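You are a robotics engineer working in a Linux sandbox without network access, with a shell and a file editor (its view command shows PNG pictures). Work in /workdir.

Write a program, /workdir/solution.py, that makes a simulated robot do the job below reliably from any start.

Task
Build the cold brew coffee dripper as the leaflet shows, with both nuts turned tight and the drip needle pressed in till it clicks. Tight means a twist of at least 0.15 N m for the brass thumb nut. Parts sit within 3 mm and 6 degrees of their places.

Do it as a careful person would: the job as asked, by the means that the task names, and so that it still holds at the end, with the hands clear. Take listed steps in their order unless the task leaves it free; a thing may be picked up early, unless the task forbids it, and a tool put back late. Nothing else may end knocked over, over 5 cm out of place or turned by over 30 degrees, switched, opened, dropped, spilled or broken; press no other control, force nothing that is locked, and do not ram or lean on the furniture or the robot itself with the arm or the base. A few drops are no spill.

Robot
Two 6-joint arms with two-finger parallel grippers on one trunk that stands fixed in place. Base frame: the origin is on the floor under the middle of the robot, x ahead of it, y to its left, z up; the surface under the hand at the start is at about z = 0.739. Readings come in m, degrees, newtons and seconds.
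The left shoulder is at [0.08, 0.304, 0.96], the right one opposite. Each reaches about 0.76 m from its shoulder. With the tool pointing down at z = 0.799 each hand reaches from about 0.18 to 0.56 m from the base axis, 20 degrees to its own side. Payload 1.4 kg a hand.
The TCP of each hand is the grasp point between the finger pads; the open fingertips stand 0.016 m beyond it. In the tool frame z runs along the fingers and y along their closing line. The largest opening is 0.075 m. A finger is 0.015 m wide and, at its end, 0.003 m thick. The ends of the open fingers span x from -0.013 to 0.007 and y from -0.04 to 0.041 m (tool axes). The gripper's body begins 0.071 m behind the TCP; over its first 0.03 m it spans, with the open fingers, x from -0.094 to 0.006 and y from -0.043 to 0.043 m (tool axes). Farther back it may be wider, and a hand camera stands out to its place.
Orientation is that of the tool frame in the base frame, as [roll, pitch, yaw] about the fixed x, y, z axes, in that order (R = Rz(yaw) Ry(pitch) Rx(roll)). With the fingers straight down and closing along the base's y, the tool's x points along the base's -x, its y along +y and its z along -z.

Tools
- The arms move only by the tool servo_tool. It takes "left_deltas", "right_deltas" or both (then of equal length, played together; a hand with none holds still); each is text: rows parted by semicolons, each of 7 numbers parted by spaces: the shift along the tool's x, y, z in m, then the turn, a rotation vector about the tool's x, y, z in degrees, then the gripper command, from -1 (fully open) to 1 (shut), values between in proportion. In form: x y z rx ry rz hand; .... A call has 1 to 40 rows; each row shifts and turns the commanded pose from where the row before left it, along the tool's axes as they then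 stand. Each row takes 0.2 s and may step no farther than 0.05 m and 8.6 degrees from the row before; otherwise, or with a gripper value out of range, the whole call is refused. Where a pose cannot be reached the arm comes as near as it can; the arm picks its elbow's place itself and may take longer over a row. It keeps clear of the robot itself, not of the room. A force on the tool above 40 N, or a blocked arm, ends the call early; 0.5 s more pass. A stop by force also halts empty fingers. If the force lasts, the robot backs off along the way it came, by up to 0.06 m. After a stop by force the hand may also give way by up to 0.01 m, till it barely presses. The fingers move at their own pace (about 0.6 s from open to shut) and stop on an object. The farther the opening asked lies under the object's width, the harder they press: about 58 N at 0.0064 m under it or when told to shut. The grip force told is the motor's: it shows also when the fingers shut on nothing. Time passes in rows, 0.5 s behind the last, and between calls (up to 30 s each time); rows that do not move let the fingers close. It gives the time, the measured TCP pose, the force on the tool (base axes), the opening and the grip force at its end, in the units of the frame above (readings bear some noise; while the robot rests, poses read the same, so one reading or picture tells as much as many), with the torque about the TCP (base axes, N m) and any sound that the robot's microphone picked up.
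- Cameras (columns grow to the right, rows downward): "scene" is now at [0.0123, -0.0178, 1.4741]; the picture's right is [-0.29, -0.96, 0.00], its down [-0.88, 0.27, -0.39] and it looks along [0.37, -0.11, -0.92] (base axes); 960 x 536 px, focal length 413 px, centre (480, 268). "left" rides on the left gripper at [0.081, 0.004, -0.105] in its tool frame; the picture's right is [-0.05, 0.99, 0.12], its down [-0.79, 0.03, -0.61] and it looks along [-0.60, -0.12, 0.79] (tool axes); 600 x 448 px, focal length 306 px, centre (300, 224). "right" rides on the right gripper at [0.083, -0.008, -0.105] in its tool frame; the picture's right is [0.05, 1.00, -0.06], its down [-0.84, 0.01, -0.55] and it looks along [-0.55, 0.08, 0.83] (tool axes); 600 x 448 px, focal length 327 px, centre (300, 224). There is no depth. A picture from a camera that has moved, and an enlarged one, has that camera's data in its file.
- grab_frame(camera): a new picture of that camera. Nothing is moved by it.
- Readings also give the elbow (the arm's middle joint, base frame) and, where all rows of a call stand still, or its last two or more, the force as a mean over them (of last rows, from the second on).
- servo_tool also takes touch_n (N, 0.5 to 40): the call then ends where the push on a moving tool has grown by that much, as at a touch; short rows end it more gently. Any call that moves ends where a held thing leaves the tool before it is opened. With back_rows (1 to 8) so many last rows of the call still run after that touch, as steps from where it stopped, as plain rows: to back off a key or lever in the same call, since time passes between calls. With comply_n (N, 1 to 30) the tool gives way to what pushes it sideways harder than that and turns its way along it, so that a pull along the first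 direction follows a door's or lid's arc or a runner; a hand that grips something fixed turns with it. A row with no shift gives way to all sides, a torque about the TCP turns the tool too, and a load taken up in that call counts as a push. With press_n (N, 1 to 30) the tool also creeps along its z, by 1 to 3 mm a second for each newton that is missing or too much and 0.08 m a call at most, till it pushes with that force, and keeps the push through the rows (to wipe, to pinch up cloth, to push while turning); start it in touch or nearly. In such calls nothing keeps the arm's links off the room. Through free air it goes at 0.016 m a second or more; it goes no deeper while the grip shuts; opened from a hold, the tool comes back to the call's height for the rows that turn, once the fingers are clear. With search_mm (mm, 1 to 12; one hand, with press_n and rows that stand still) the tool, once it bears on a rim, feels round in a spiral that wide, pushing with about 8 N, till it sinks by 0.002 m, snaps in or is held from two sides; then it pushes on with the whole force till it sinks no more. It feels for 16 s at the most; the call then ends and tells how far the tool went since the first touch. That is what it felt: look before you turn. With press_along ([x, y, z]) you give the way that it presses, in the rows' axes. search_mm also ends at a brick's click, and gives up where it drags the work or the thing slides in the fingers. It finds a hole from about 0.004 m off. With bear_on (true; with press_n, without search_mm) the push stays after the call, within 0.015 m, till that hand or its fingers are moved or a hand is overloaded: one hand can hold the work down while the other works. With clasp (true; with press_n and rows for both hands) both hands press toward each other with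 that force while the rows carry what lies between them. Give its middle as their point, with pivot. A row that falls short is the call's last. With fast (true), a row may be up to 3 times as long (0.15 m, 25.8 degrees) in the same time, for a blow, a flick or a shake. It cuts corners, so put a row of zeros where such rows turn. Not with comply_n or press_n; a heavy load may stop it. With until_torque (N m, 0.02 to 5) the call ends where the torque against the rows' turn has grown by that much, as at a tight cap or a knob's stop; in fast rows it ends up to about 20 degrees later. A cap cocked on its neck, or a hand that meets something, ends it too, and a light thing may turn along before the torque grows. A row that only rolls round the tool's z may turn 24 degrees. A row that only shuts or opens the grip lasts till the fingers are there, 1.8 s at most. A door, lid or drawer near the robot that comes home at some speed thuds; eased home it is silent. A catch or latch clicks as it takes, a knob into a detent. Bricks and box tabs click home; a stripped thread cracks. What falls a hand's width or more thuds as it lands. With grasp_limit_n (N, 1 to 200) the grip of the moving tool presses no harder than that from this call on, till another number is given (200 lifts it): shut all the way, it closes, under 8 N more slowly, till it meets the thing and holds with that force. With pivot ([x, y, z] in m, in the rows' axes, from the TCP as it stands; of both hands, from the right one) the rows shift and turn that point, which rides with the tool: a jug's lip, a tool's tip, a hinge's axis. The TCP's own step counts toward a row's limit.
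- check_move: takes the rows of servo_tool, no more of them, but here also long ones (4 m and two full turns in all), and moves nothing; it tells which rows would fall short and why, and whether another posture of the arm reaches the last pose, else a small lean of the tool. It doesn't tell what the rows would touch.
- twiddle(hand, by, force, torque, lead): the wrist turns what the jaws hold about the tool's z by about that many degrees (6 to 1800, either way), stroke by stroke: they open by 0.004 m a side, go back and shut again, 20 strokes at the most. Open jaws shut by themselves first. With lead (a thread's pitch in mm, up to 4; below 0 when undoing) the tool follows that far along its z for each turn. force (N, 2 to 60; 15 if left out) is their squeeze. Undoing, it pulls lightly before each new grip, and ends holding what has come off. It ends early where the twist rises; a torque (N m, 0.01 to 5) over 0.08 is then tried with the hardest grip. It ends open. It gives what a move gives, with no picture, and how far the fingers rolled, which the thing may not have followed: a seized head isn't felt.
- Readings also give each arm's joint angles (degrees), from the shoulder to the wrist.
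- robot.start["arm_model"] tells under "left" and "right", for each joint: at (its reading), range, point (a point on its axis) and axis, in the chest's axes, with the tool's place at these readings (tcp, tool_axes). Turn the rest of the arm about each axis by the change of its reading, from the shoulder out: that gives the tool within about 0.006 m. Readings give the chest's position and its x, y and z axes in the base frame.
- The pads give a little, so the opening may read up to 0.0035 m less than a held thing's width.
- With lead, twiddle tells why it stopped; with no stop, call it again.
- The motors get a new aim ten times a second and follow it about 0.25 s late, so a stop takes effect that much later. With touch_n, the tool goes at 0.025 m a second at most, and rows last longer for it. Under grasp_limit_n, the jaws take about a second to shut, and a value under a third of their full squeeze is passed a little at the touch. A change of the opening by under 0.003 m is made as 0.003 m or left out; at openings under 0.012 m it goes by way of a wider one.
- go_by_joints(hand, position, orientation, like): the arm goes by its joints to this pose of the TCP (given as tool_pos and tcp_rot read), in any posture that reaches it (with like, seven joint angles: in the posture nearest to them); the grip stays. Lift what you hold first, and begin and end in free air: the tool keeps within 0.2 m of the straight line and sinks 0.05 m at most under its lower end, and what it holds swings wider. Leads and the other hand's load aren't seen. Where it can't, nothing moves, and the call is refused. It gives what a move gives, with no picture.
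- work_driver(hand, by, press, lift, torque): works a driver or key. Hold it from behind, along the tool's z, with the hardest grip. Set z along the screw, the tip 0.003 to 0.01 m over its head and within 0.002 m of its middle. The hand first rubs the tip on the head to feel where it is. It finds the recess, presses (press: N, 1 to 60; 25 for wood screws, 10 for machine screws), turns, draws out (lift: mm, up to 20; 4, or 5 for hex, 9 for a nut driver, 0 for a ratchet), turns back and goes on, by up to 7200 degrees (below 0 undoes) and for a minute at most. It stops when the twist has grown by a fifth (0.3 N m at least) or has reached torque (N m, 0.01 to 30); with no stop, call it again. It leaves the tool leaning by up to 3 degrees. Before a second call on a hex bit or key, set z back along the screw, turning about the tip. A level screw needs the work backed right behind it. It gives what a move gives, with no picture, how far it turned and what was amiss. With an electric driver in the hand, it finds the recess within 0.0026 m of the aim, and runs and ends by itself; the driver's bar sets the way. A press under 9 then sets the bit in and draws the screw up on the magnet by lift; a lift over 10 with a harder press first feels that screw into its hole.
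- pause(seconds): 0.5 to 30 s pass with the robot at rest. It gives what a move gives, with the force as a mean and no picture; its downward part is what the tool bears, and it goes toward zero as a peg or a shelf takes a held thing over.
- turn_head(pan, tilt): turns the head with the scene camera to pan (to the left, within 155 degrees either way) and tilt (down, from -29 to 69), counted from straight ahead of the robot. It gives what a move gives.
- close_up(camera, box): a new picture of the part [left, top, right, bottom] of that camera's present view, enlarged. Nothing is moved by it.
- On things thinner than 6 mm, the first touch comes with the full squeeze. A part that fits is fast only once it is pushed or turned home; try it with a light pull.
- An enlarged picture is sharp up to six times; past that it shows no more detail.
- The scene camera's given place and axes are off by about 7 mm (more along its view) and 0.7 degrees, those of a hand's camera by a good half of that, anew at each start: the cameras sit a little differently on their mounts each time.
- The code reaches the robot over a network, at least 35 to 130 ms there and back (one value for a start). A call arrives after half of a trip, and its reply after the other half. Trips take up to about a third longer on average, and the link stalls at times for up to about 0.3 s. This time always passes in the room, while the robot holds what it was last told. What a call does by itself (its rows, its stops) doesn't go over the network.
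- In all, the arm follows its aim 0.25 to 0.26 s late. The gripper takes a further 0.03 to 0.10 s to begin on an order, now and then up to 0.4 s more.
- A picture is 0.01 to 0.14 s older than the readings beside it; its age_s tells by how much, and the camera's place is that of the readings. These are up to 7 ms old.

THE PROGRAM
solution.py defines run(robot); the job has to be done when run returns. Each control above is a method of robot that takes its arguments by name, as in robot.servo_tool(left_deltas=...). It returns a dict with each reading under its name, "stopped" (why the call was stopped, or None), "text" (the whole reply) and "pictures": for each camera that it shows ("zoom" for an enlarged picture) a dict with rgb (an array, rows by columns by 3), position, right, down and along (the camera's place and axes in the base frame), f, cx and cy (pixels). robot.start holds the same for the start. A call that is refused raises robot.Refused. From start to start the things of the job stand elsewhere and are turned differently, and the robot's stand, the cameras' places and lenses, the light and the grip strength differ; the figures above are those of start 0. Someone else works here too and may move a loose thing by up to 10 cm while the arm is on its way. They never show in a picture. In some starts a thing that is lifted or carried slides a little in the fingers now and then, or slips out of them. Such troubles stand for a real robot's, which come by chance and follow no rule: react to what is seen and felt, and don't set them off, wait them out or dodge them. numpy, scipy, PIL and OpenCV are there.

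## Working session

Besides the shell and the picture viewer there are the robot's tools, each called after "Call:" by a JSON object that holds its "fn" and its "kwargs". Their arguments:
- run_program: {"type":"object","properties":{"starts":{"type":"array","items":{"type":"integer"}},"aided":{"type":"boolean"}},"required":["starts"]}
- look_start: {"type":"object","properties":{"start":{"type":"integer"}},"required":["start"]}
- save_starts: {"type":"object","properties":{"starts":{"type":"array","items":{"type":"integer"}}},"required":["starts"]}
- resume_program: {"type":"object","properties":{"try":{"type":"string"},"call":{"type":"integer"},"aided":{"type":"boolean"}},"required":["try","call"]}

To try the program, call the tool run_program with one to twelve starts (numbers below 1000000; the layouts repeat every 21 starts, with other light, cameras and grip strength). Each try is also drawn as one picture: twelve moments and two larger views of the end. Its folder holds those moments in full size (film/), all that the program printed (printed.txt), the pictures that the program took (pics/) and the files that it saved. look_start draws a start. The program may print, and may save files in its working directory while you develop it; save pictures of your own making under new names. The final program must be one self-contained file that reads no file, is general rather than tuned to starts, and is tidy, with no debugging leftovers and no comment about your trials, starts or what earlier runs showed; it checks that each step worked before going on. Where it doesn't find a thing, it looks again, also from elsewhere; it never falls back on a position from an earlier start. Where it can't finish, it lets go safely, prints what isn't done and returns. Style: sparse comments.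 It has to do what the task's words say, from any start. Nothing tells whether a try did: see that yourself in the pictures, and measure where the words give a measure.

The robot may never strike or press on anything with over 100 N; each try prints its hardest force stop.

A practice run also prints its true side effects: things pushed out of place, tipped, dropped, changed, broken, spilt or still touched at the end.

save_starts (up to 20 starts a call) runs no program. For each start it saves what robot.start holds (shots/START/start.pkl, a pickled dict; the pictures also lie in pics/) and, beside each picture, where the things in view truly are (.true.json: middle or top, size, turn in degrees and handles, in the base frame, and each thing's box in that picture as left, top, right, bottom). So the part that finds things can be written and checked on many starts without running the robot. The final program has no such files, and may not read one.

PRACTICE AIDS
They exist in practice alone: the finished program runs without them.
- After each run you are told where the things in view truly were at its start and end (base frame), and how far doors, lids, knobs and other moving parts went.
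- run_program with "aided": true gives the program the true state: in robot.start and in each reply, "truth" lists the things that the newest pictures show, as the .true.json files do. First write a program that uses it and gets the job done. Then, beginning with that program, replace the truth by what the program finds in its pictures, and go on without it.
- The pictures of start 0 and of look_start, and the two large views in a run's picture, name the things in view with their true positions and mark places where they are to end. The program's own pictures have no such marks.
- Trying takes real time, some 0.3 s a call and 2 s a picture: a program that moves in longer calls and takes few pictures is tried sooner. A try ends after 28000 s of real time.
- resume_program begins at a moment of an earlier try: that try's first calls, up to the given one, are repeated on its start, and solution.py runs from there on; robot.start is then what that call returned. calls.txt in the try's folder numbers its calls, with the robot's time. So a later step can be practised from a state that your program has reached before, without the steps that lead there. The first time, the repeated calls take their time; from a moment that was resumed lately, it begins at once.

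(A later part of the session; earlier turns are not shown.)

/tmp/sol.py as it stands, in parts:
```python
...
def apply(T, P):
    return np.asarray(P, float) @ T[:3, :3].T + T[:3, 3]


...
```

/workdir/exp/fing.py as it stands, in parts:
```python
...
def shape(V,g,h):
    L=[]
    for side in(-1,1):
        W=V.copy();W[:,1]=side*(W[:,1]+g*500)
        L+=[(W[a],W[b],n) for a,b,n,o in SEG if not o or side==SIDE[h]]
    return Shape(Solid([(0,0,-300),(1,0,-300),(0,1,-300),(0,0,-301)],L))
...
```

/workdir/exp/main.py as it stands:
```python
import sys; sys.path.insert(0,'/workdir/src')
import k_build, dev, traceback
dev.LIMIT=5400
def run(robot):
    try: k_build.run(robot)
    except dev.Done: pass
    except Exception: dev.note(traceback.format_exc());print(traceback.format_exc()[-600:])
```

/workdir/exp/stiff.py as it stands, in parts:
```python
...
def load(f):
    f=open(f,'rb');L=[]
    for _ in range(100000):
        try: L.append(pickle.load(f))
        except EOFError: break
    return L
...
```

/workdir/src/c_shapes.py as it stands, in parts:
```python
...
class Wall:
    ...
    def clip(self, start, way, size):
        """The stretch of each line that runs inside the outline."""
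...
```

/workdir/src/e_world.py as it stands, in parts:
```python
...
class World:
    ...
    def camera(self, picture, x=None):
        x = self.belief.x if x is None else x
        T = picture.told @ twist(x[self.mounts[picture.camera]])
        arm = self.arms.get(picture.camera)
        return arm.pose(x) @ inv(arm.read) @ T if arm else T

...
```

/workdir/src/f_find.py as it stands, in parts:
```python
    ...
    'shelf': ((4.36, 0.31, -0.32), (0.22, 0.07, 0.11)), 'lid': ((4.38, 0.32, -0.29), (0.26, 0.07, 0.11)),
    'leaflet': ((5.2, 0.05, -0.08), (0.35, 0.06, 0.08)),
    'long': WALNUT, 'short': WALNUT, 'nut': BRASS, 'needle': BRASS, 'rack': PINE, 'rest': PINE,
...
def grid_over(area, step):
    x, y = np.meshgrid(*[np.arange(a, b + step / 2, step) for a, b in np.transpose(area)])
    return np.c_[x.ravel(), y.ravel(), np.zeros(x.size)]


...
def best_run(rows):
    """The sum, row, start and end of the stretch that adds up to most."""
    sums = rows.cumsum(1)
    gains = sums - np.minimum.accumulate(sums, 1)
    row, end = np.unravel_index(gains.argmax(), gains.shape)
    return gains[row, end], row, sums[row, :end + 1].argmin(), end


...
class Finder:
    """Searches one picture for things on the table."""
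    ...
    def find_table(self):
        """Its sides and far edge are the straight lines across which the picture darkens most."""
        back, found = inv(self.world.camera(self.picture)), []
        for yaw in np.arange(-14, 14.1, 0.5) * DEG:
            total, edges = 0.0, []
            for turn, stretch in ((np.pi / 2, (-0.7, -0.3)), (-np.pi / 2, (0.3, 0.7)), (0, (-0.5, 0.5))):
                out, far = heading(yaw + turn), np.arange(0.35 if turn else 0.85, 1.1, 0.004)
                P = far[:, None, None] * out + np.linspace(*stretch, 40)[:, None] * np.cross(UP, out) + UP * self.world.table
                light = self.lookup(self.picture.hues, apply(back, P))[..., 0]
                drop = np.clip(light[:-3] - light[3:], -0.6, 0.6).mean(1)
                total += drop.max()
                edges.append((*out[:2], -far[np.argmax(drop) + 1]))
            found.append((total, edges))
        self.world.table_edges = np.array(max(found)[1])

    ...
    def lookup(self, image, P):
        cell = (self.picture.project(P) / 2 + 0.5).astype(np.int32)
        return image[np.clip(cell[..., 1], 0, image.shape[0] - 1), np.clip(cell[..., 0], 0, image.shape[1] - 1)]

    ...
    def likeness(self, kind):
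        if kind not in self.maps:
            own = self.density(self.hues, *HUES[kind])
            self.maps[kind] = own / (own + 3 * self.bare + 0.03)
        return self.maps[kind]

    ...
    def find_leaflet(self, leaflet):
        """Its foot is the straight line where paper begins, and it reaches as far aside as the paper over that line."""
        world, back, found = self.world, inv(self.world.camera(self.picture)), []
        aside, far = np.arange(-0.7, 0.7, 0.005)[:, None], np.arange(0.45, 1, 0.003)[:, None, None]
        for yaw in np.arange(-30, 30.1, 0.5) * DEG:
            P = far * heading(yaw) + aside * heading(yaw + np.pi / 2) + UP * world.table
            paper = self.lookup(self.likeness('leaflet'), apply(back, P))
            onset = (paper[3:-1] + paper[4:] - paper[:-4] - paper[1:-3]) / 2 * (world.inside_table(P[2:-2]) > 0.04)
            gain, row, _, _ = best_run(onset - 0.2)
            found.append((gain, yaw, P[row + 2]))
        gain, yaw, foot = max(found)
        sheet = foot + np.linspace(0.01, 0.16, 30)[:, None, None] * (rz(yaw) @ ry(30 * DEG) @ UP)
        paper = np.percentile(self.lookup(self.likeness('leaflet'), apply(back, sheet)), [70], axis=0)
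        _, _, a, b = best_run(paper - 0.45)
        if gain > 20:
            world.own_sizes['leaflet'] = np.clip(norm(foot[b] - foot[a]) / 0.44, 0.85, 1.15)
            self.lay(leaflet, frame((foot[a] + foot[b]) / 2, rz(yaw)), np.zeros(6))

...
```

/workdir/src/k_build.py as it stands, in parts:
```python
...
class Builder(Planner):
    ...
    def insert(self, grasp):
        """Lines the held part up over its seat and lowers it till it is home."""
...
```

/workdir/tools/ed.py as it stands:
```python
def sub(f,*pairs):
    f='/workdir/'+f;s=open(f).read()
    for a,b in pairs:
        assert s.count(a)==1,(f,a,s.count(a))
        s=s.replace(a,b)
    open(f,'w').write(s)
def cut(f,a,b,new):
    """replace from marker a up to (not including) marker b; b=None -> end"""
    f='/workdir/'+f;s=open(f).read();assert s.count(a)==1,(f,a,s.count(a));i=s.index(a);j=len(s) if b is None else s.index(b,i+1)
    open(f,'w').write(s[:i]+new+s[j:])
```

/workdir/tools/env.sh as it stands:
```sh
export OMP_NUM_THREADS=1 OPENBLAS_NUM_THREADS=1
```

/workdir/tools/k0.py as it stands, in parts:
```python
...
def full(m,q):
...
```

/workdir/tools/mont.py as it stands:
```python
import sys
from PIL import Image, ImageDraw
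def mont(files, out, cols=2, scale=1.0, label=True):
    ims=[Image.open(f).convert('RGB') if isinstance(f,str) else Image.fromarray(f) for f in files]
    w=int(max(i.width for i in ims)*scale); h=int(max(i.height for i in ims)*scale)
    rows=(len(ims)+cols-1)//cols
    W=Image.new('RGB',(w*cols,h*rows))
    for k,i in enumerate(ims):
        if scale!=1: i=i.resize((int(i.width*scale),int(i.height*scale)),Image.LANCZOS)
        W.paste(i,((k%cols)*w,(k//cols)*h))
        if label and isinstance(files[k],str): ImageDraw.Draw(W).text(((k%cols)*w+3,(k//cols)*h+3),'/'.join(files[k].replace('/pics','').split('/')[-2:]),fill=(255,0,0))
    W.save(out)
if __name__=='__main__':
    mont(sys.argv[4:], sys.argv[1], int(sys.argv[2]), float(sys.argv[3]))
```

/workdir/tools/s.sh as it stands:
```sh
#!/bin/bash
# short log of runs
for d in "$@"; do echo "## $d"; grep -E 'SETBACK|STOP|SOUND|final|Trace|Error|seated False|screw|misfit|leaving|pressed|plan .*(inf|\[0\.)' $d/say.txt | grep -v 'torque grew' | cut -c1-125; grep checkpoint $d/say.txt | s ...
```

View /workdir/pics/a.png

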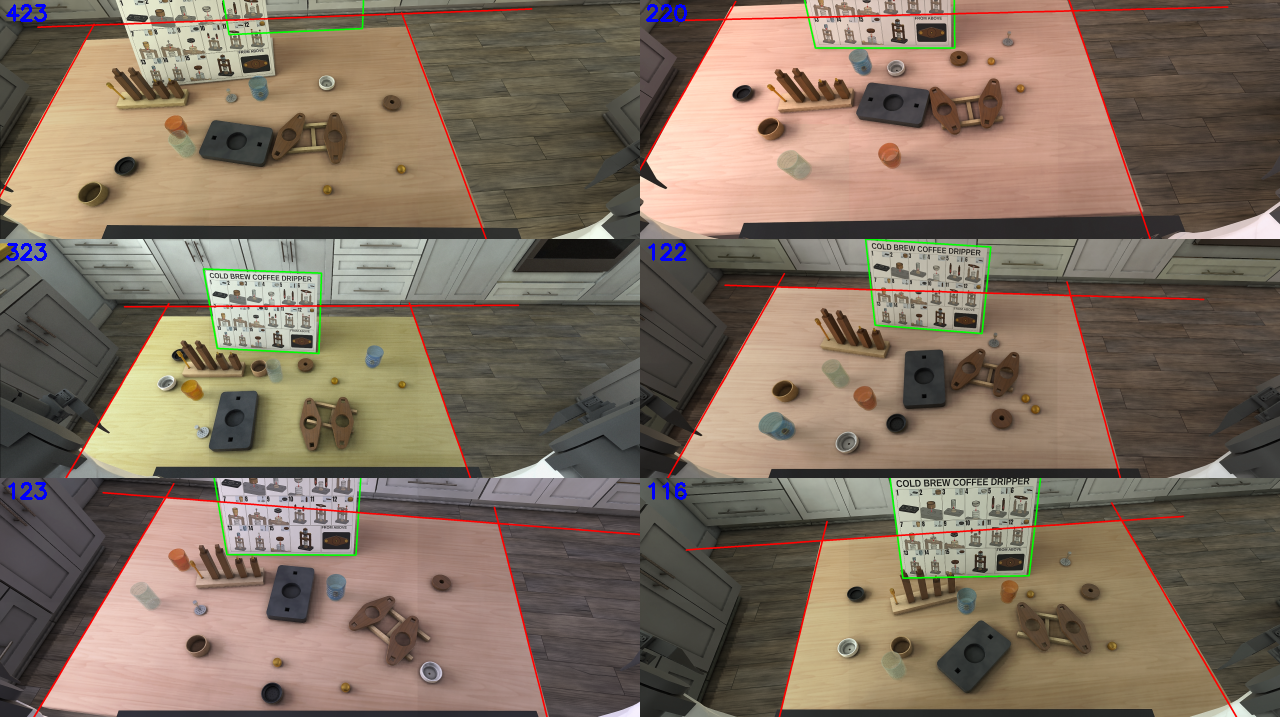

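```bash
cd /workdir && python - <<'E'
import sys; sys.path.insert(0,'tools')
from ed import *
sub('src/f_find.py',
("""        \"\"\"Its sides and far edge are the straight lines across which the picture darkens most.\"\"\"
        back, found = inv(self.world.camera(self.picture)), []
""","""        \"\"\"Its sides and far edge are the straight lines across which the picture darkens most from the table's brightness.\"\"\"
        back, found = inv(self.world.camera(self.picture)), []
        middle = grid_over([(0.25, -0.35), (0.6, 0.35)], 0.02) + UP * self.world.table
        level = np.median(self.lookup(self.picture.hues, apply(back, middle))[:, 0])
"""),
("""                light = self.lookup(self.picture.hues, apply(back, P))[..., 0]
                drop = np.clip(light[:-3] - light[3:], -0.6, 0.6).mean(1)
""","""                light = np.clip(self.lookup(self.picture.hues, apply(back, P))[..., 0], level - 0.7, level)
                drop = (light[:-3] - light[3:]).mean(1)
"""),
("'leaflet': ((5.2, 0.05, -0.08), (0.35, 0.06, 0.08))","'leaflet': ((5.25, 0.05, -0.08), (0.27, 0.06, 0.08))"),
("""        if gain > 20:
""","""        self.dbg = round(gain), sorted([round(g) for g, _, F in found if abs(F[140, 0] - foot[140, 0]) > 0.1] + [0])[-1]  # DEV
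        if gain > 20:
"""))
E
. tools/env.sh; timeout 170 python exp/leaf3.py; cut -c1-150 /tmp/mock_all.txt
```

```text
0 105 (array([ 0.69, -0.12]), -7) 1.01 -0.1 [-0.55 -0.7  -0.94] (63, 5)
0 420 (array([ 0.67, -0.12]), -7) 0.98 -0.1 [-0.54 -0.68 -0.92] (62, 4)
1 211 (array([0.72, 0.05]), 3) 0.94 0.08 [-0.67 -0.55 -0.96] (62, 5)
1 106 (array([0.72, 0.04]), 2) 0.98 0.05 [-0.69 -0.56 -0.96] (66, 9)
2 422 (array([ 0.65, -0.05]), -6) 1.06 -0.1 [-0.71 -0.55 -0.91] (62, 5)
2 107 (array([ 0.66, -0.06]), -7) 1.02 -0.11 [-0.69 -0.54 -0.91] (63, 6)
3 108 (array([0.64, 0.35]), 10) 0.95 0.1 [-0.77 -0.45 -0.9 ] (43, 6)
3 3 (array([0.65, 0.34]), 8) 0.98 0.07 [-0.8  -0.44 -0.91] (44, 6)
3 423 (array([0.91, 0.07]), 4) 1.15 0.07 [-0.81 -0.43 -0.99] (47, 45)
4 109 (array([ 0.73, -0.08]), 6) 0.95 0.08 [-0.54 -0.71 -0.93] (64, 7)
4 319 (array([ 0.73, -0.08]), 6) 0.94 0.07 [-0.54 -0.69 -0.93] (63, 6)
5 110 (array([0.72, 0.01]), -4) 0.97 -0.1 [-0.66 -0.61 -0.95] (53, 5)
5 320 (array([ 0.73, -0.01]), -4) 0.97 -0.1 [-0.64 -0.62 -0.96] (36, 14)
6 321 (array([0.71, 0.16]), -6) 1.03 -0.12 [-0.78 -0.44 -0.9 ] (67, 9)
6 111 (array([0.71, 0.16]), -7) 1.06 -0.14 [-0.8  -0.45 -0.91] (71, 14)
7 112 (array([0.71, 0.04]), -2) 0.97 0.0 [-0.65 -0.59 -0.93] (63, 5)
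8 323 (array([0.68, 0.23]), -4) 0.99 0.01 [-0.77 -0.46 -0.89] (65, 9)
8 113 (array([0.67, 0.22]), -4) 0.97 0.0 [-0.76 -0.45 -0.88] (63, 9)
9 114 (array([0.68, 0.26]), 9) 0.93 0.07 [-0.78 -0.45 -0.91] (56, 6)
9 429 (array([0.69, 0.28]), 10) 0.97 0.09 [-0.8  -0.46 -0.93] (57, 6)
10 220 (array([0.74, 0.26]), 0) 1.03 0.03 [-0.83 -0.43 -0.91] (67, 11)
10 115 (array([0.74, 0.23]), -2) 1.05 0.03 [-0.8  -0.45 -0.99] (65, 10)
11 116 (array([ 0.65, -0.01]), 1) 1.00 0.09 [-0.48 -0.74 -0.89] (52, 6)
12 117 (array([0.66, 0.06]), -8) 1.05 -0.12 [-0.81 -0.46 -0.91] (66, 10)
13 223 (array([ 0.72, -0.03]), 2) 1.02 0.01 [-0.67 -0.59 -0.96] (68, 10)
13 118 (array([ 0.72, -0.03]), 2) 1.02 0.01 [-0.68 -0.58 -0.96] (68, 12)
14 224 (array([0.64, 0.04]), 0) 0.93 -0.05 [-0.7  -0.53 -0.9 ] (62, 5)
14 119 (array([0.64, 0.05]), 0) 0.93 -0.04 [-0.69 -0.52 -0.89] (57, 5)
15 120 (array([0.68, 0.09]), -1) 0.91 -0.04 [-0.75 -0.52 -0.93] (50, 6)
16 121 (array([ 0.72, -0.13]), 2) 0.95 0.07 [-0.54 -0.69 -0.93] (64, 9)
16 226 (array([ 0.73, -0.13]), 4) 0.94 0.1 [-0.53 -0.7  -0.93] (64, 7)
17 122 (array([0.71, 0.11]), -5) 0.90 -0.02 [-0.78 -0.45 -0.92] (59, 6)
18 123 (array([0.7, 0.1]), -2) 0.97 -0.14 [-0.74 -0.51 -0.92] (64, 6)
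19 124 (array([0.69, 0.12]), 2) 0.98 0.06 [-0.73 -0.51 -0.94] (62, 7)
19 229 (array([0.69, 0.12]), 2) 0.98 0.05 [-0.75 -0.52 -0.95] (66, 7)
20 125 (array([ 0.69, -0.02]), 13) 0.95 0.12 [-0.65 -0.59 -0.95] (62, 11)
0 built 17 sim 727 calls 330 cpu 24 
1 built 17 sim 812 calls 372 cpu 31 
       plan funnel inf
       plan short 7.75 left [-6. 39. 106. -21. 21. 14.] lean 58 58 [0. 0. 1. 0.3 -0.07 0.74]
2 built 17 sim 761 calls 345 cpu 21 
3 built 17 sim 739 calls 341 cpu 28 
       plan lid 4.6 right [6. 59. 67. 39. 0. 0.] lean 16 16 [0. 0. 1. 0.3 0. 0.74]
4 built 17 sim 760 calls 346 cpu 34 
5 built 17 sim 754 calls 350 cpu 23 
6 built 17 sim 768 calls 360 cpu 31 
7 built 17 sim 803 calls 366 cpu 26 
8 built 17 sim 791 calls 367 cpu 34 
       plan shelf 12.3 right [57. 60. 65. 57. -16. -37.] lean 15.7 8 [0. 0. 1. 0.33 -0.28 0.74]
       plan nut 3.91 right [-3. 50. 83. 39. -0. -0.] lean 8 8 [0. 0. 1. 0.26 0.04 0.74]
9 built 17 sim 753 calls 351 cpu 29 
10 built 17 sim 847 calls 384 cpu 46 
       plan filter 8.24 right [11. 74. 44. 7. 0. -0.] lean 55 55 [0. 0. 1. 0.33 0. 0.75]
       plan nut 6.06 right [18. 65. 61. 11. -0. -0.] lean 43 43 [0. 0. 1. 0.33 0. 0.75]
       plan lid 10 right [24. 80. 33. 20. 13. 12.] lean 48 48 [0. 0. 1. 0.33 0. 0.75]
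11 built 17 sim 723 calls 336 cpu 35 
12 built 17 sim 740 calls 339 cpu 47 
       plan amber inf
       plan amber 8.3 left [6. 74. 43. 16. 8. 78.] lean 47.5 20 [0. 0. 1. 0.3 -0.03 0.74]
13 built 17 sim 738 calls 339 cpu 25 
14 built 17 sim 761 calls 346 cpu 44 
       plan nut 10.4 left [-66. 64. 58. 58. -0. 100.] lean 0 0 [0. 0. 1. 0.4 0. 0.74]
15 built 17 sim 722 calls 333 cpu 30 
16 built 17 sim 801 calls 359 cpu 32 
       plan cup inf
       plan cup 10.6 left [-2. 86. 23. 34. 9. 102.] lean 38 0 [0. 0. 1. 0.26 0.11 0.73]
17 built 17 sim 743 calls 352 cpu 27 
18 built 17 sim 778 calls 368 cpu 37 
       plan lid 5.61 right [-7. 52. 80. 24. -0. -0.] lean 24 24 [0. 0. 1. 0.37 0. 0.74]
19 built 17 sim 713 calls 338 cpu 39 
```

```bash
cd /workdir && . tools/env.sh; python - <<'E'
import sys; sys.path[:0]=['/workdir/exp','/workdir/tools']
from replay import *
from mont import mont
I=[];dev.OUT=open('/dev/null','w')
for st in (423,320):
    w,p=pickle.load(open(f'/tmp/mos/{st}.pkl','rb'));w.table_edges=None;F=Finder(w,p)
    B=inv(w.camera(p))
    for y in (-.3,.3):
        P=np.c_[np.arange(.6,1.1,.02),np.full(26,y)[:len(np.arange(.6,1.1,.02))],np.full(26,w.table)[:len(np.arange(.6,1.1,.02))]]
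        print(F.lookup(p.hues,apply(B,P)).T);print(F.lookup(F.hues,apply(B,P)).T)
    a=cv2.pyrDown(p.rgb);k=640/a.shape[1]
    I+=[cv2.resize(a,None,fx=k,fy=k),cv2.resize(np.dstack([(F.likeness('leaflet')*255).astype(np.uint8)]*3),None,fx=k,fy=k)]
mont(I,'pics/a.png',2)
E
```

```text
[[ 4.92  4.99  4.95  4.94  4.93  4.93  4.93  4.94  4.93  4.95  4.94  4.95  4.87  4.93  4.89  4.95  4.97  4.98  4.48  4.55  4.65  4.38  4.81  4.7   5.05  5.06]
 [ 0.17  0.16  0.18  0.19  0.18  0.18  0.19  0.18  0.19  0.18  0.18  0.18  0.21  0.2   0.2   0.18  0.18  0.15  0.05  0.07  0.04  0.07  0.01  0.02  0.01  0.01]
 [-0.27 -0.25 -0.27 -0.27 -0.27 -0.28 -0.28 -0.29 -0.28 -0.28 -0.28 -0.27 -0.31 -0.28 -0.3  -0.27 -0.26 -0.25 -0.19 -0.22 -0.2  -0.18 -0.1  -0.11 -0.13 -0.13]]
[[ 5.01  5.09  5.04  5.04  5.03  5.03  5.02  5.03  5.02  5.05  5.04  5.05  4.97  5.03  5.    5.06  5.08  5.08  4.58  4.66  4.76  4.49  4.92  4.81  5.16  5.17]
 [ 0.16  0.15  0.17  0.18  0.17  0.17  0.18  0.17  0.18  0.17  0.16  0.17  0.19  0.18  0.19  0.16  0.16  0.13  0.04  0.05  0.03  0.05 -0.01  0.   -0.01 -0.01]
 [-0.27 -0.25 -0.27 -0.27 -0.27 -0.28 -0.28 -0.29 -0.28 -0.27 -0.27 -0.26 -0.31 -0.28 -0.3  -0.27 -0.26 -0.25 -0.19 -0.22 -0.2  -0.18 -0.1  -0.11 -0.13 -0.13]]
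[[ 5.    4.93  4.87  5.04  4.08  3.97  5.32  5.31  5.33  5.34  5.21  4.93  5.    4.83  4.64  4.37  5.32  4.2   5.16  5.21  5.24  5.31  5.31  4.93  4.59  4.05]
 [ 0.18  0.19  0.18  0.02  0.    0.27  0.01  0.    0.    0.    0.    0.07 -0.01  0.14  0.06  0.08  0.    0.12  0.    0.01  0.01  0.01  0.    0.02  0.09  0.31]
 [-0.27 -0.27 -0.29 -0.13 -0.1  -0.33 -0.12 -0.13 -0.12 -0.12 -0.13 -0.21 -0.14 -0.23 -0.2  -0.13 -0.12 -0.18 -0.13 -0.13 -0.13 -0.13 -0.13 -0.13 -0.21 -0.35]]
[[ 5.04  4.98  4.92  5.1   4.14  4.04  5.39  5.39  5.41  5.43  5.31  5.03  5.11  4.94  4.77  4.49  5.46  4.34  5.3   5.36  5.39  5.46  5.46  5.08  4.74  4.2 ]
 [ 0.17  0.19  0.18  0.01 -0.01  0.26  0.   -0.01 -0.01 -0.01 -0.01  0.05 -0.02  0.12  0.05  0.07 -0.01  0.11 -0.02 -0.01 -0.01 -0.01 -0.02  0.    0.08  0.29]
 [-0.27 -0.28 -0.29 -0.14 -0.11 -0.33 -0.12 -0.13 -0.12 -0.12 -0.13 -0.21 -0.14 -0.23 -0.2  -0.13 -0.12 -0.17 -0.13 -0.12 -0.13 -0.12 -0.13 -0.12 -0.2  -0.34]]
[[ 4.06  4.41  4.67  4.94  5.01  5.04  4.96  4.89  4.85  4.81  4.74  4.79  4.8   4.85  4.9   5.    5.01  4.48  4.47  4.58  4.17  4.76  4.66  5.11  5.15  5.25]
 [ 0.41  0.33  0.28  0.26  0.26  0.26  0.26  0.27  0.26  0.26  0.27  0.26  0.28  0.26  0.26  0.24  0.25  0.29  0.27  0.27  0.27  0.22  0.22  0.22  0.22  0.21]
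 [-0.4  -0.34 -0.29 -0.29 -0.3  -0.29 -0.3  -0.3  -0.29 -0.31 -0.33 -0.3  -0.3  -0.3  -0.3  -0.28 -0.29 -0.23 -0.18 -0.18 -0.23 -0.08 -0.09 -0.09 -0.09 -0.1 ]]
[[ 4.1   4.45  4.71  4.98  5.06  5.09  5.01  4.94  4.91  4.87  4.8   4.85  4.86  4.91  4.96  5.06  5.08  4.55  4.54  4.65  4.24  4.83  4.73  5.18  5.22  5.32]
 [ 0.35  0.27  0.23  0.21  0.21  0.21  0.2   0.21  0.21  0.2   0.22  0.21  0.22  0.2   0.21  0.19  0.19  0.23  0.21  0.21  0.22  0.16  0.16  0.16  0.17  0.15]
 [-0.39 -0.34 -0.29 -0.28 -0.29 -0.28 -0.3  -0.3  -0.28 -0.3  -0.32 -0.3  -0.29 -0.29 -0.29 -0.28 -0.29 -0.22 -0.17 -0.18 -0.22 -0.08 -0.09 -0.08 -0.08 -0.1 ]]
[[ 4.98  5.22  5.13  5.18  4.56  5.25  5.23  5.25  5.27  5.25  5.22  5.23  5.23  5.25  5.23  5.19  5.19  5.19  5.23  5.27  4.58  4.55  4.39  4.35  4.62  4.51]
 [ 0.09  0.26  0.26  0.3   0.56  0.25  0.26  0.25  0.25  0.25  0.26  0.25  0.25  0.25  0.25  0.26  0.26  0.26  0.25  0.24  0.32  0.3   0.3   0.27  0.2   0.23]
 [-0.04 -0.26 -0.29 -0.28 -0.92 -0.26 -0.27 -0.27 -0.26 -0.27 -0.27 -0.28 -0.27 -0.26 -0.26 -0.28 -0.29 -0.28 -0.27 -0.25 -0.3  -0.22 -0.24 -0.22 -0.1  -0.1 ]]
[[ 4.87  5.1   5.02  5.07  4.44  5.13  5.11  5.13  5.15  5.13  5.1   5.1   5.11  5.12  5.1   5.07  5.06  5.06  5.1   5.14  4.45  4.42  4.26  4.22  4.49  4.38]
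 [ 0.04  0.21  0.21  0.26  0.51  0.2   0.22  0.2   0.2   0.2   0.21  0.2   0.2   0.2   0.2   0.21  0.21  0.21  0.2   0.19  0.27  0.25  0.25  0.23  0.15  0.18]
 [-0.05 -0.27 -0.29 -0.28 -0.92 -0.26 -0.28 -0.27 -0.26 -0.28 -0.27 -0.28 -0.27 -0.26 -0.26 -0.29 -0.29 -0.29 -0.27 -0.26 -0.3  -0.22 -0.24 -0.22 -0.1  -0.1 ]]
```

View /workdir/pics/a.png

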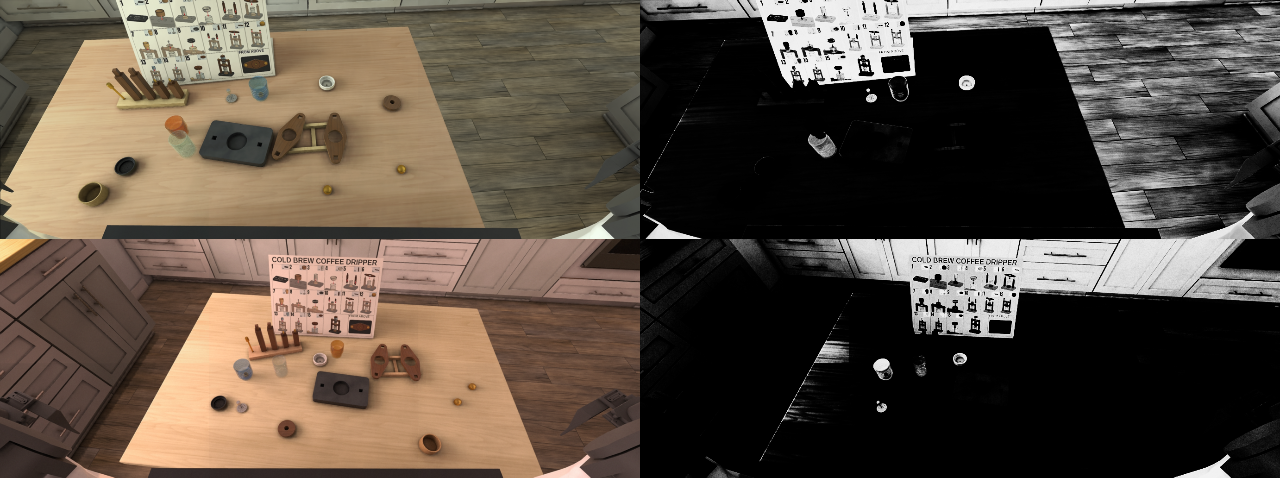

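```bash
cd /workdir && python - <<'E'
import sys; sys.path.insert(0,'tools')
from ed import *
sub('src/f_find.py',
("""the straight lines across which the picture darkens most from the table's brightness.\"\"\"
        back, found = inv(self.world.camera(self.picture)), []
        middle = grid_over([(0.25, -0.35), (0.6, 0.35)], 0.02) + UP * self.world.table
        level = np.median(self.lookup(self.picture.hues, apply(back, middle))[:, 0])
""","""the nearest straight lines across which the picture darkens strongly.\"\"\"
        back, found = inv(self.world.camera(self.picture)), []
"""),
("""                light = np.clip(self.lookup(self.picture.hues, apply(back, P))[..., 0], level - 0.7, level)
                drop = (light[:-3] - light[3:]).mean(1)
""","""                light = self.lookup(self.picture.hues, apply(back, P))[..., 0]
                drop = np.clip(light[:-3] - light[3:], -0.4, 0.4).mean(1)
"""),
("-far[np.argmax(drop) + 1]","-far[np.argmax(drop >= 0.65 * drop.max()) + 2]"),
("(0.27, 0.06, 0.08))","(0.27, 0.08, 0.09))"),
("            gain, row, _, _ = best_run(onset - 0.2)\n","            gain, row, _, _ = best_run((onset - 0.2) * (1.7 - far[2:-2, 0]) ** 2)\n"))
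E
. tools/env.sh; timeout 170 python exp/leaf3.py; tail -3 /tmp/mock_all.txt | cut -c1-150
```

```text
0 105 (array([ 0.69, -0.12]), -7) 1.01 -0.1 [-0.56 -0.69 -0.94] (63, 7)
0 420 (array([ 0.67, -0.12]), -7) 0.98 -0.09 [-0.53 -0.68 -0.92] (63, 7)
1 211 (array([0.72, 0.05]), 3) 0.94 0.08 [-0.67 -0.55 -0.96] (59, 6)
1 106 (array([0.72, 0.04]), 2) 0.98 0.05 [-0.69 -0.56 -0.96] (63, 6)
2 422 (array([ 0.65, -0.05]), -6) 1.06 -0.1 [-0.71 -0.55 -0.91] (69, 8)
2 107 (array([ 0.66, -0.06]), -7) 1.02 -0.11 [-0.69 -0.54 -0.91] (69, 8)
3 108 (array([0.64, 0.35]), 10) 0.95 0.1 [-0.77 -0.44 -0.91] (43, 8)
3 3 (array([0.65, 0.34]), 8) 0.98 0.08 [-0.79 -0.44 -0.91] (45, 19)
3 423 (array([0.65, 0.34]), 8) 0.98 0.08 [-0.8  -0.44 -0.99] (46, 30)
4 109 (array([ 0.73, -0.08]), 6) 0.95 0.08 [-0.54 -0.71 -0.93] (62, 8)
4 319 (array([ 0.73, -0.08]), 6) 0.94 0.07 [-0.54 -0.69 -0.93] (60, 7)
5 110 (array([0.72, 0.01]), -4) 0.98 -0.1 [-0.66 -0.61 -0.96] (50, 7)
5 320 (array([ 0.73, -0.01]), -4) 0.97 -0.1 [-0.64 -0.62 -0.96] (44, 6)
6 321 (array([0.7 , 0.16]), -6) 1.03 -0.1 [-0.77 -0.45 -0.9 ] (69, 9)
6 111 (array([0.71, 0.16]), -7) 1.06 -0.13 [-0.8  -0.46 -0.91] (72, 9)
7 112 (array([0.71, 0.04]), -2) 0.97 0.0 [-0.65 -0.59 -0.93] (61, 6)
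8 323 (array([0.68, 0.23]), -4) 0.99 -0.01 [-0.78 -0.45 -0.9 ] (69, 18)
8 113 (array([0.67, 0.22]), -4) 0.98 0.0 [-0.77 -0.45 -0.88] (70, 10)
9 114 (array([0.68, 0.26]), 9) 0.93 0.07 [-0.78 -0.45 -0.91] (55, 8)
9 429 (array([0.69, 0.28]), 10) 0.97 0.11 [-0.79 -0.47 -0.93] (54, 9)
10 220 (array([0.74, 0.26]), 0) 1.03 0.03 [-0.82 -0.43 -0.91] (61, 8)
10 115 (array([0.74, 0.23]), -2) 1.05 0.02 [-0.81 -0.45 -0.99] (60, 10)
11 116 (array([ 0.65, -0.01]), 1) 1.00 0.09 [-0.48 -0.74 -0.89] (57, 7)
12 117 (array([0.66, 0.06]), -8) 1.03 -0.14 [-0.81 -0.45 -0.92] (73, 14)
13 223 (array([ 0.72, -0.03]), 2) 1.02 0.01 [-0.67 -0.58 -0.96] (65, 7)
13 118 (array([ 0.72, -0.03]), 2) 1.02 0.01 [-0.68 -0.58 -0.96] (66, 7)
14 224 (array([0.64, 0.04]), 0) 0.93 -0.05 [-0.7  -0.53 -0.9 ] (69, 5)
14 119 (array([0.64, 0.05]), 1) 0.92 -0.04 [-0.69 -0.52 -0.89] (65, 7)
15 120 (array([0.68, 0.09]), -1) 0.91 -0.04 [-0.75 -0.52 -0.93] (52, 7)
16 121 (array([ 0.72, -0.13]), 2) 0.95 0.07 [-0.54 -0.69 -0.93] (61, 8)
16 226 (array([ 0.73, -0.13]), 4) 0.94 0.08 [-0.53 -0.7  -0.93] (61, 8)
17 122 (array([0.71, 0.11]), -5) 0.90 -0.03 [-0.79 -0.45 -0.92] (59, 9)
18 123 (array([0.7, 0.1]), -2) 0.97 -0.13 [-0.74 -0.52 -0.92] (63, 7)
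19 124 (array([0.69, 0.12]), 2) 0.98 0.07 [-0.73 -0.52 -0.94] (64, 8)
19 229 (array([0.69, 0.12]), 2) 0.98 0.05 [-0.74 -0.52 -0.94] (66, 8)
20 125 (array([ 0.69, -0.02]), 12) 0.97 0.13 [-0.65 -0.6  -0.95] (67, 10)
       plan lid 5.61 right [-7. 52. 80. 24. -0. -0.] lean 24 24 [0. 0. 1. 0.37 0. 0.74]
19 built 17 sim 713 calls 338 cpu 39 
20 built 17 sim 820 calls 376 cpu 23 
```

```bash
cd /workdir && cp exp/main.py solution.py
```

```text
(no output)
```

Call:
{"fn": "run_program", "kwargs": {"starts": [450,444], "aided": true}}

```text
start 450: the program ran to its end; ended at 676 s after 467 calls; force stops 0; side effects: none; picture: runs/043_start450/film.png
truly, at the start (base frame, m): dripper base middle [0.489, 0.151, 0.761], turned 175.0 degrees; long post middle [0.564, 0.423, 0.836], turned 88.0 degrees; short post middle [0.563, 0.375, 0.815], turned -81.0 degrees; long post middle [0.566, 0.472, 0.836], turned -94.0 degrees; short post middle [0.562, 0.326, 0.815], turned -81.0 degrees; dripper shelf middle [0.477, -0.018, 0.768], turned 6.0 degrees; dripper shelf middle [0.48, -0.117, 0.764], turned -2.0 degrees; cork cup middle [0.222, 0.352, 0.764], turned 135.0 degrees; coffee beaker middle [0.39, 0.458, 0.792], turned 79.0 degrees; beaker funnel middle [0.43, 0.355, 0.759], turned -41.0 degrees; steel filter middle [0.449, 0.67, 0.774], turned 156.0 degrees; shower dish middle [0.321, -0.025, 0.757], turned -112.0 degrees; blue water flask middle [0.309, 0.298, 0.788], turned -23.0 degrees; flask lid middle [0.267, 0.523, 0.756], turned -157.0 degrees; brass thumb nut middle [0.617, -0.14, 0.756], turned -92.0 degrees; brass thumb nut middle [0.489, -0.184, 0.756], turned 15.0 degrees
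truly, at the end (base frame, m): dripper base middle [0.489, 0.151, 0.761], turned 175.0 degrees; long post middle [0.565, 0.144, 0.843], turned 84.0 degrees; short post middle [0.557, 0.398, 0.779], turned 45.0 degrees; long post middle [0.414, 0.157, 0.843], turned -96.0 degrees; short post middle [0.565, 0.145, 0.959], turned -95.0 degrees; dripper shelf middle [0.489, 0.151, 0.906], turned -5.0 degrees; dripper shelf middle [0.48, -0.117, 0.764], turned -2.0 degrees; cork cup middle [0.489, 0.151, 0.777], turned 143.0 degrees; coffee beaker middle [0.488, 0.151, 0.809], turned 34.0 degrees; beaker funnel middle [0.489, 0.151, 0.858], turned -54.0 degrees; amber grounds glass middle [0.49, 0.15, 0.915], turned 68.0 degrees; steel filter middle [0.49, 0.15, 0.912], turned 93.0 degrees; shower dish middle [0.49, 0.151, 0.952], turned -81.0 degrees; blue water flask middle [0.309, 0.298, 0.788], turned -23.0 degrees; flask lid middle [0.267, 0.523, 0.756], turned -157.0 degrees; brass thumb nut middle [0.617, -0.14, 0.756], turned -92.0 degrees

start 444: the program ran to its end; ended at 1325 s after 873 calls; force stops 0; side effects: none; picture: runs/043_start444/film.png
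truly, at the start (base frame, m): dripper base middle [0.414, 0.225, 0.752], turned -99.0 degrees; long post middle [0.571, 0.521, 0.818], turned 96.0 degrees; short post middle [0.574, 0.478, 0.8], turned 180.0 degrees; long post middle [0.568, 0.564, 0.818], turned -167.0 degrees; short post middle [0.578, 0.435, 0.8], turned 84.0 degrees; dripper shelf middle [0.437, 0.076, 0.76], turned 154.0 degrees; dripper shelf middle [0.433, -0.058, 0.76], turned 0.0 degrees; cork cup middle [0.261, 0.57, 0.755], turned 171.0 degrees; coffee beaker middle [0.393, 0.367, 0.78], turned 24.0 degrees; beaker funnel middle [0.643, -0.036, 0.751], turned 33.0 degrees; amber grounds glass middle [0.452, 0.402, 0.769], turned 154.0 degrees; steel filter middle [0.582, 0.275, 0.763], turned -39.0 degrees; shower dish middle [0.339, 0.52, 0.748], turned 106.0 degrees; blue water flask middle [0.592, 0.18, 0.776], turned 140.0 degrees; flask lid middle [0.566, -0.245, 0.747], turned -30.0 degrees; brass thumb nut middle [0.28, -0.034, 0.748], turned -11.0 degrees
truly, at the end (base frame, m): dripper base middle [0.414, 0.225, 0.752], turned -99.0 degrees; long post middle [0.404, 0.159, 0.825], turned 80.0 degrees; short post middle [0.424, 0.292, 0.927], turned 167.0 degrees; long post middle [0.424, 0.292, 0.825], turned 169.0 degrees; short post middle [0.405, 0.158, 0.927], turned 77.0 degrees; dripper shelf middle [0.414, 0.225, 0.88], turned 81.0 degrees; dripper shelf middle [0.414, 0.225, 0.955], turned 81.0 degrees; cork cup middle [0.414, 0.226, 0.766], turned 105.0 degrees; coffee beaker middle [0.413, 0.226, 0.795], turned 0.0 degrees; beaker funnel middle [0.414, 0.227, 0.838], turned 49.0 degrees; amber grounds glass middle [0.415, 0.225, 0.888], turned 127.0 degrees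; steel filter middle [0.415, 0.224, 0.886], turned -19.0 degrees; shower dish middle [0.415, 0.225, 0.921], turned 56.0 degrees; blue water flask middle [0.414, 0.225, 0.975], turned 171.0 degrees; flask lid middle [0.414, 0.224, 1.013], turned 8.0 degrees; brass thumb nut middle [0.404, 0.158, 0.968], turned -29.0 degrees
The dripper is built.
```

```bash
cd /workdir; tools/s.sh runs/043_start450 runs/043_start444; grep -n 'checkpoint 10' runs/043_start450/say.txt
```

```text
## runs/043_start450
140/193/255 SETBACK Setback('the long has shifted in the fingers')
143/196/259 leaving long 2.65 True
221/299/403 STOP stopped in row 7 (right hand): the held thing left the tool; the commanded pose is now the measured one
223/300/404 SETBACK Stopped('stopped in row 7 (right hand): the held thing left the tool; the commanded pose is now the measu
344/465/686 SETBACK Astray('the short is no longer where it was')
372/515/753 SETBACK Astray("the short isn't to be seen")
401/566/817 SETBACK Astray("the short isn't to be seen")
421/595/849 plan short inf
421/595/856 plan short 11.5 left [10. 45. 99. -9. -1. 23.] lean 44.5 30 [0.66 -0.75 0. 0.26 0.07 0.76]
424/607/867 SETBACK Astray('the short is no longer where it was')
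436/615/885 plan short inf
436/615/889 plan short inf
436/615/889 plan short inf
436/615/896 SETBACK Setback('the short is out of reach')
446/633/912 plan short inf
446/633/916 plan short inf
446/633/916 plan short inf
446/633/923 SETBACK Setback('the short is out of reach')
456/648/939 plan short inf
456/648/943 plan short inf
456/648/943 plan short inf
456/648/950 SETBACK Setback('the short is out of reach')
466/664/966 plan short inf
466/664/971 plan short inf
466/664/971 plan short inf
466/664/978 SETBACK Setback('the short is out of reach')
466/664/978 == final 10 real 978 cpu 161 {'servo_tool': 622, 'turn_head': 1, 'pause': 34, 'grab_frame': 23, 'close_up': 127, 
29/56/59 == checkpoint 0 s 1.0484 table 0.7464 real 59 cpu 1
103/150/195 == checkpoint 3 s 1.0535 table 0.7462 real 195 c
341/461/681 == checkpoint 10 s 1.0542 table 0.7464 real 681 
467/664/987 truth s 1.060 [0.489, 0.151, 0.761] 175 dish [-1 -0.] [184 201.9]; filter [-1 1.] [131.1 181.1]; glass [-1 1.] [127.4 189.6]; funnel [0 0.] [ 93.4 116 ]; beaker [1 0.] [ 16 100.9]; cup [0 0.] [12.3 44.3]; shelf [0 0.] [145.3 154.7] y0; post [-72 -1.] [154.7 245.3] y0; post [71 1.] [ 13.2 167.9] y-1; post [-72 0.] [ 13.2 167.9] y-1;
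## runs/043_start444
377/550/828   pressed: caught? False True 0.00591
380/552/832 SETBACK Setback('the nut has shifted in the fingers')
383/556/837 leaving nut 4.68 True
396/569/871 screw left lean 16 sweep 128
461/724/1363   misfit 8.73 [0.69 -0.16 -0. ]
465/728/1384   misfit 0.292 [0.78 -0.38 -0. ]
471/732/1397   misfit 0.386 [0.49 -0.94 -0. ]
492/763/1446   pressed: caught? False True 0.00725
507/777/1479   pressed: caught? False True 0.0061
522/790/1513   pressed: caught? False True 0.00715
537/804/1549   pressed: caught? False True 0.00644
552/817/1582   pressed: caught? False True 0.00555
567/830/1619   pressed: caught? False True 0.00735
568/833/1622 SETBACK Setback("the nut doesn't go into its place")
571/836/1627 leaving nut 3.46 True
587/851/1667 screw left lean 16 sweep 132
646/1005/2131   misfit 4.47 [-4.22 -0.28 -0. ]
650/1008/2146   misfit 0.36 [0.55 -0.74 -0. ]
655/1012/2157   misfit 0.377 [-0.68 -0.53 -0. ]
702/1090/2290   pressed [0.54 -0.32 1.31] [-4.2 0.8 4.1] [-0.04 0.28 0.29 2.07 -0.18 -0.17]
703/1091/2296 SOUND heard: snap
703/1091/2296   pressed [0.44 0.78 -0.38] [1.3 -1.9 12.5] [-0.04 0.48 0.49 4.49 -0.29 -0.09]
707/1094/2308 plan lid 4.75 right [6. 58. 68. 38. 0. 0.] lean 16 16 [0. 0. 1. 0.3 0. 0.74]
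711/1106/2319 SETBACK Astray('the lid is no longer where it was')
834/1266/2674 SETBACK Setback("the lid doesn't go into its place")
837/1268/2678 leaving lid 7 False
872/1325/2759 == final 17 real 2759 cpu 125 {'servo_tool': 2353, 'turn_head': 1, 'pause': 11, 'grab_frame': 7, 'close_up': 24
29/56/61 == checkpoint 0 s 0.9321 table 0.7389 real 61 cpu 1
122/178/242 == checkpoint 3 s 0.9339 table 0.7390 real 242 c
707/1094/2307 == checkpoint 16 s 0.9313 table 0.7397 real 23
873/1325/2760 truth s 0.935 [0.414, 0.225, 0.752] -99 nut [72 1.] [235.3 251.3]; lid [1 0.] [284.5 300.5]; flask [0 0.] [212.8 290.9]; dish [-0 1.] [184 202.1]; filter [1 1.] [131.6 180.7]; glass [-0 1.] [127.3 190.4]; funnel [-2 -0.] [ 93 116.6]; beaker [-1 -1.] [ 16 101.6]; cup [-1 -0.] [11.8 43.9]; shelf [0 0.] [225.7 235.3] y0; shelf [0 0.] [145.5 155.1] y0; post [72 2.] [155.1 244.9] y-4; post [-72 -1.] [ 12.8 167.9] y-2; post [-72 -1.] [155.1 244.9] y-4; post [71 0.] [ 12.8 167.9] y-1;
290:341/461/681 == checkpoint 10 s 1.0542 table 0.7464 real 681 cpu 57 {'servo_tool': 526, 'turn_head': 1, 'pause': 3, 'grab_frame': 7, 'close_up': 84, 'go_by_joints': 4}
```

```bash
cd /workdir && sed -n '265,305p' runs/043_start450/say.txt | cut -c1-200; grep -E 'plan (short|long)' runs/043_start450/say.txt | head -4
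```

```text
315/427/602     sight#104 amber,shelf,long,long,funnel,base 0.79 0.61/596 0.72/867 z2 6 d [-0.46 -0.91 0.33]
315/427/602     sight#105 dish 0.80 0.69/316 0.75/193 z2 3 d [-0.11 -0.05 0.01]
315/427/602   lined up [-0.08 0.19 10.05] 0.138
316/430/607   down 2.5 [-0.21 0.23 2.35] [10.1 -3. 2.9]
317/431/611   down -1.5 [0.24 -0.03 0.82] [8.3 -2.7 6. ]
321/434/619     sight#106 amber,shelf,long,long,funnel,base 0.78 0.62/451 0.72/789 z2 2 d [-0.2 -0.13 0.09]
321/434/619     sight#107 dish 0.81 0.68/334 0.79/250 z2 3 d [0.47 0.13 0.39]
321/434/619   seated True [0.4 0.11 0.32] 0.196
321/434/619 == checkpoint 9 s 1.0541 table 0.7465 real 619 cpu 55 {'servo_tool': 470, 'turn_head': 1, 'pause': 3, 'grab_frame': 7, 'close_up': 80, 'go_by_joints': 4}
321/434/619    truth s 1.060 [0.489, 0.151, 0.761] 175 dish [-1. -0.] [184.  201.9] t0; filter [-1.  1.] [131.1 181.1] t0; glass [-1.  1.] [127.4 189.6] t0; funnel [0. 0.] [ 93.4 116. ] t0; beaker [1.
321/434/619 plan short 2.23 left [2. 38. 92. 19. 3. 6.] lean 31 31 home
323/438/623     sight#108 short 0.78 0.81/225 z2 1 d [0.09 0.83 0.2 ]
325/443/626    settle [0.82 0.46 0.67] 0.385 [0. 0. 0. 0. 0. 0.]
326/444/628  gap 22.5 23.2 [-1.23 1.03 0.52]
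330/449/643     sight#109 long,dish,shelf,long,funnel,base 0.78 0.70/119 0.75/465 z2 2 d [-0.16 0.71 -0.21]
330/449/643     sight#110 short 0.81 0.80/210 0.90/104 z2 5 d [-2.07 -0.62 -0.13]
334/452/651     sight#111 long,dish,shelf,long,funnel,base 0.79 0.65/100 0.76/418 z2 3 d [0.55 0.05 1.22]
334/452/651     sight#112 short 0.70 0.73 0.72/199 0.91/97 z2 5 d [2.16 -0.36 0.6 ]
334/452/651   lined up [0.03 0.02 15.78] 0.397
335/454/657   down 9.5 [1.27 0.2 10.06] [-0.6 0.5 -2.8]
336/456/666   down 2.5 [1.37 0.23 2.54] [11.5 -4.3 2. ]
337/457/673   down -1.5 [1.7 -0.02 0.64] [8.7 -2.7 3.7]
341/461/681     sight#113 long,dish,shelf,long,funnel,base 0.83 0.68/99 0.79/712 z2 2 d [-0.44 0.11 -0.55]
341/461/681     sight#114 short 0.83 0.79/216 0.91/175 z2 2 d [-0.09 0.36 0.47]
341/461/681   seated True [0.05 0.23 0.2 ] 0.044
341/461/681 == checkpoint 10 s 1.0542 table 0.7464 real 681 cpu 57 {'servo_tool': 526, 'turn_head': 1, 'pause': 3, 'grab_frame': 7, 'close_up': 84, 'go_by_joints': 4}
341/461/681    truth s 1.060 [0.489, 0.151, 0.761] 175 dish [-1. -0.] [184.  201.9] t0; filter [-1.  1.] [131.1 181.1] t0; glass [-1.  1.] [127.4 189.6] t0; funnel [0. 0.] [ 93.4 116. ] t0; beaker [1.
341/461/681 plan short 0.434 left [8. 45. 78. 33. 0. 1.] lean 24 24 home
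344/465/686     sight#115 short 0.32 0.30 0.23 0.33/228 0.32/191 z2 9 d [-1.15 -2.04 -1.49]
344/465/686 SETBACK Astray('the short is no longer where it was')
355/472/697 review base 1.19 0.533
355/472/697 review shelf 1.11 1
355/472/697 review nut 1.2 1
355/472/697 review nut 1.19 1
355/472/697 review flask 1.02 1
355/472/697 review needle 0.101 1
355/472/697 review lid 1.13 1
355/472/697 review rack 0.625 0.993
355/472/697 review rest 0.992 0.787
355/472/700 find short 0.83 (0.59 1.00 0.90) [570. 361.] lying 0.81 (0.57 1.00 0.90) [562. 353.] lying 0.77 (0.47 1.00 0.90) [570. 361.] lying 0.76 (0.53 1.00 0.89) [554. 345.] lying
355/472/700 find rack 1.10 (0.82 1.00 0.60) [557. 376.] 1.10 (0.82 1.00 0.60) [557. 394.]
103/150/195 plan long 2.18 left [16. 38. 77. 36. -9. -15.] lean 31 31 home
160/212/286 plan long 0.856 left [20. 51. 57. 50. -10. -23.] lean 24 24 home
321/434/619 plan short 2.23 left [2. 38. 92. 19. 3. 6.] lean 31 31 home
341/461/681 plan short 0.434 left [8. 45. 78. 33. 0. 1.] lean 24 24 home
```

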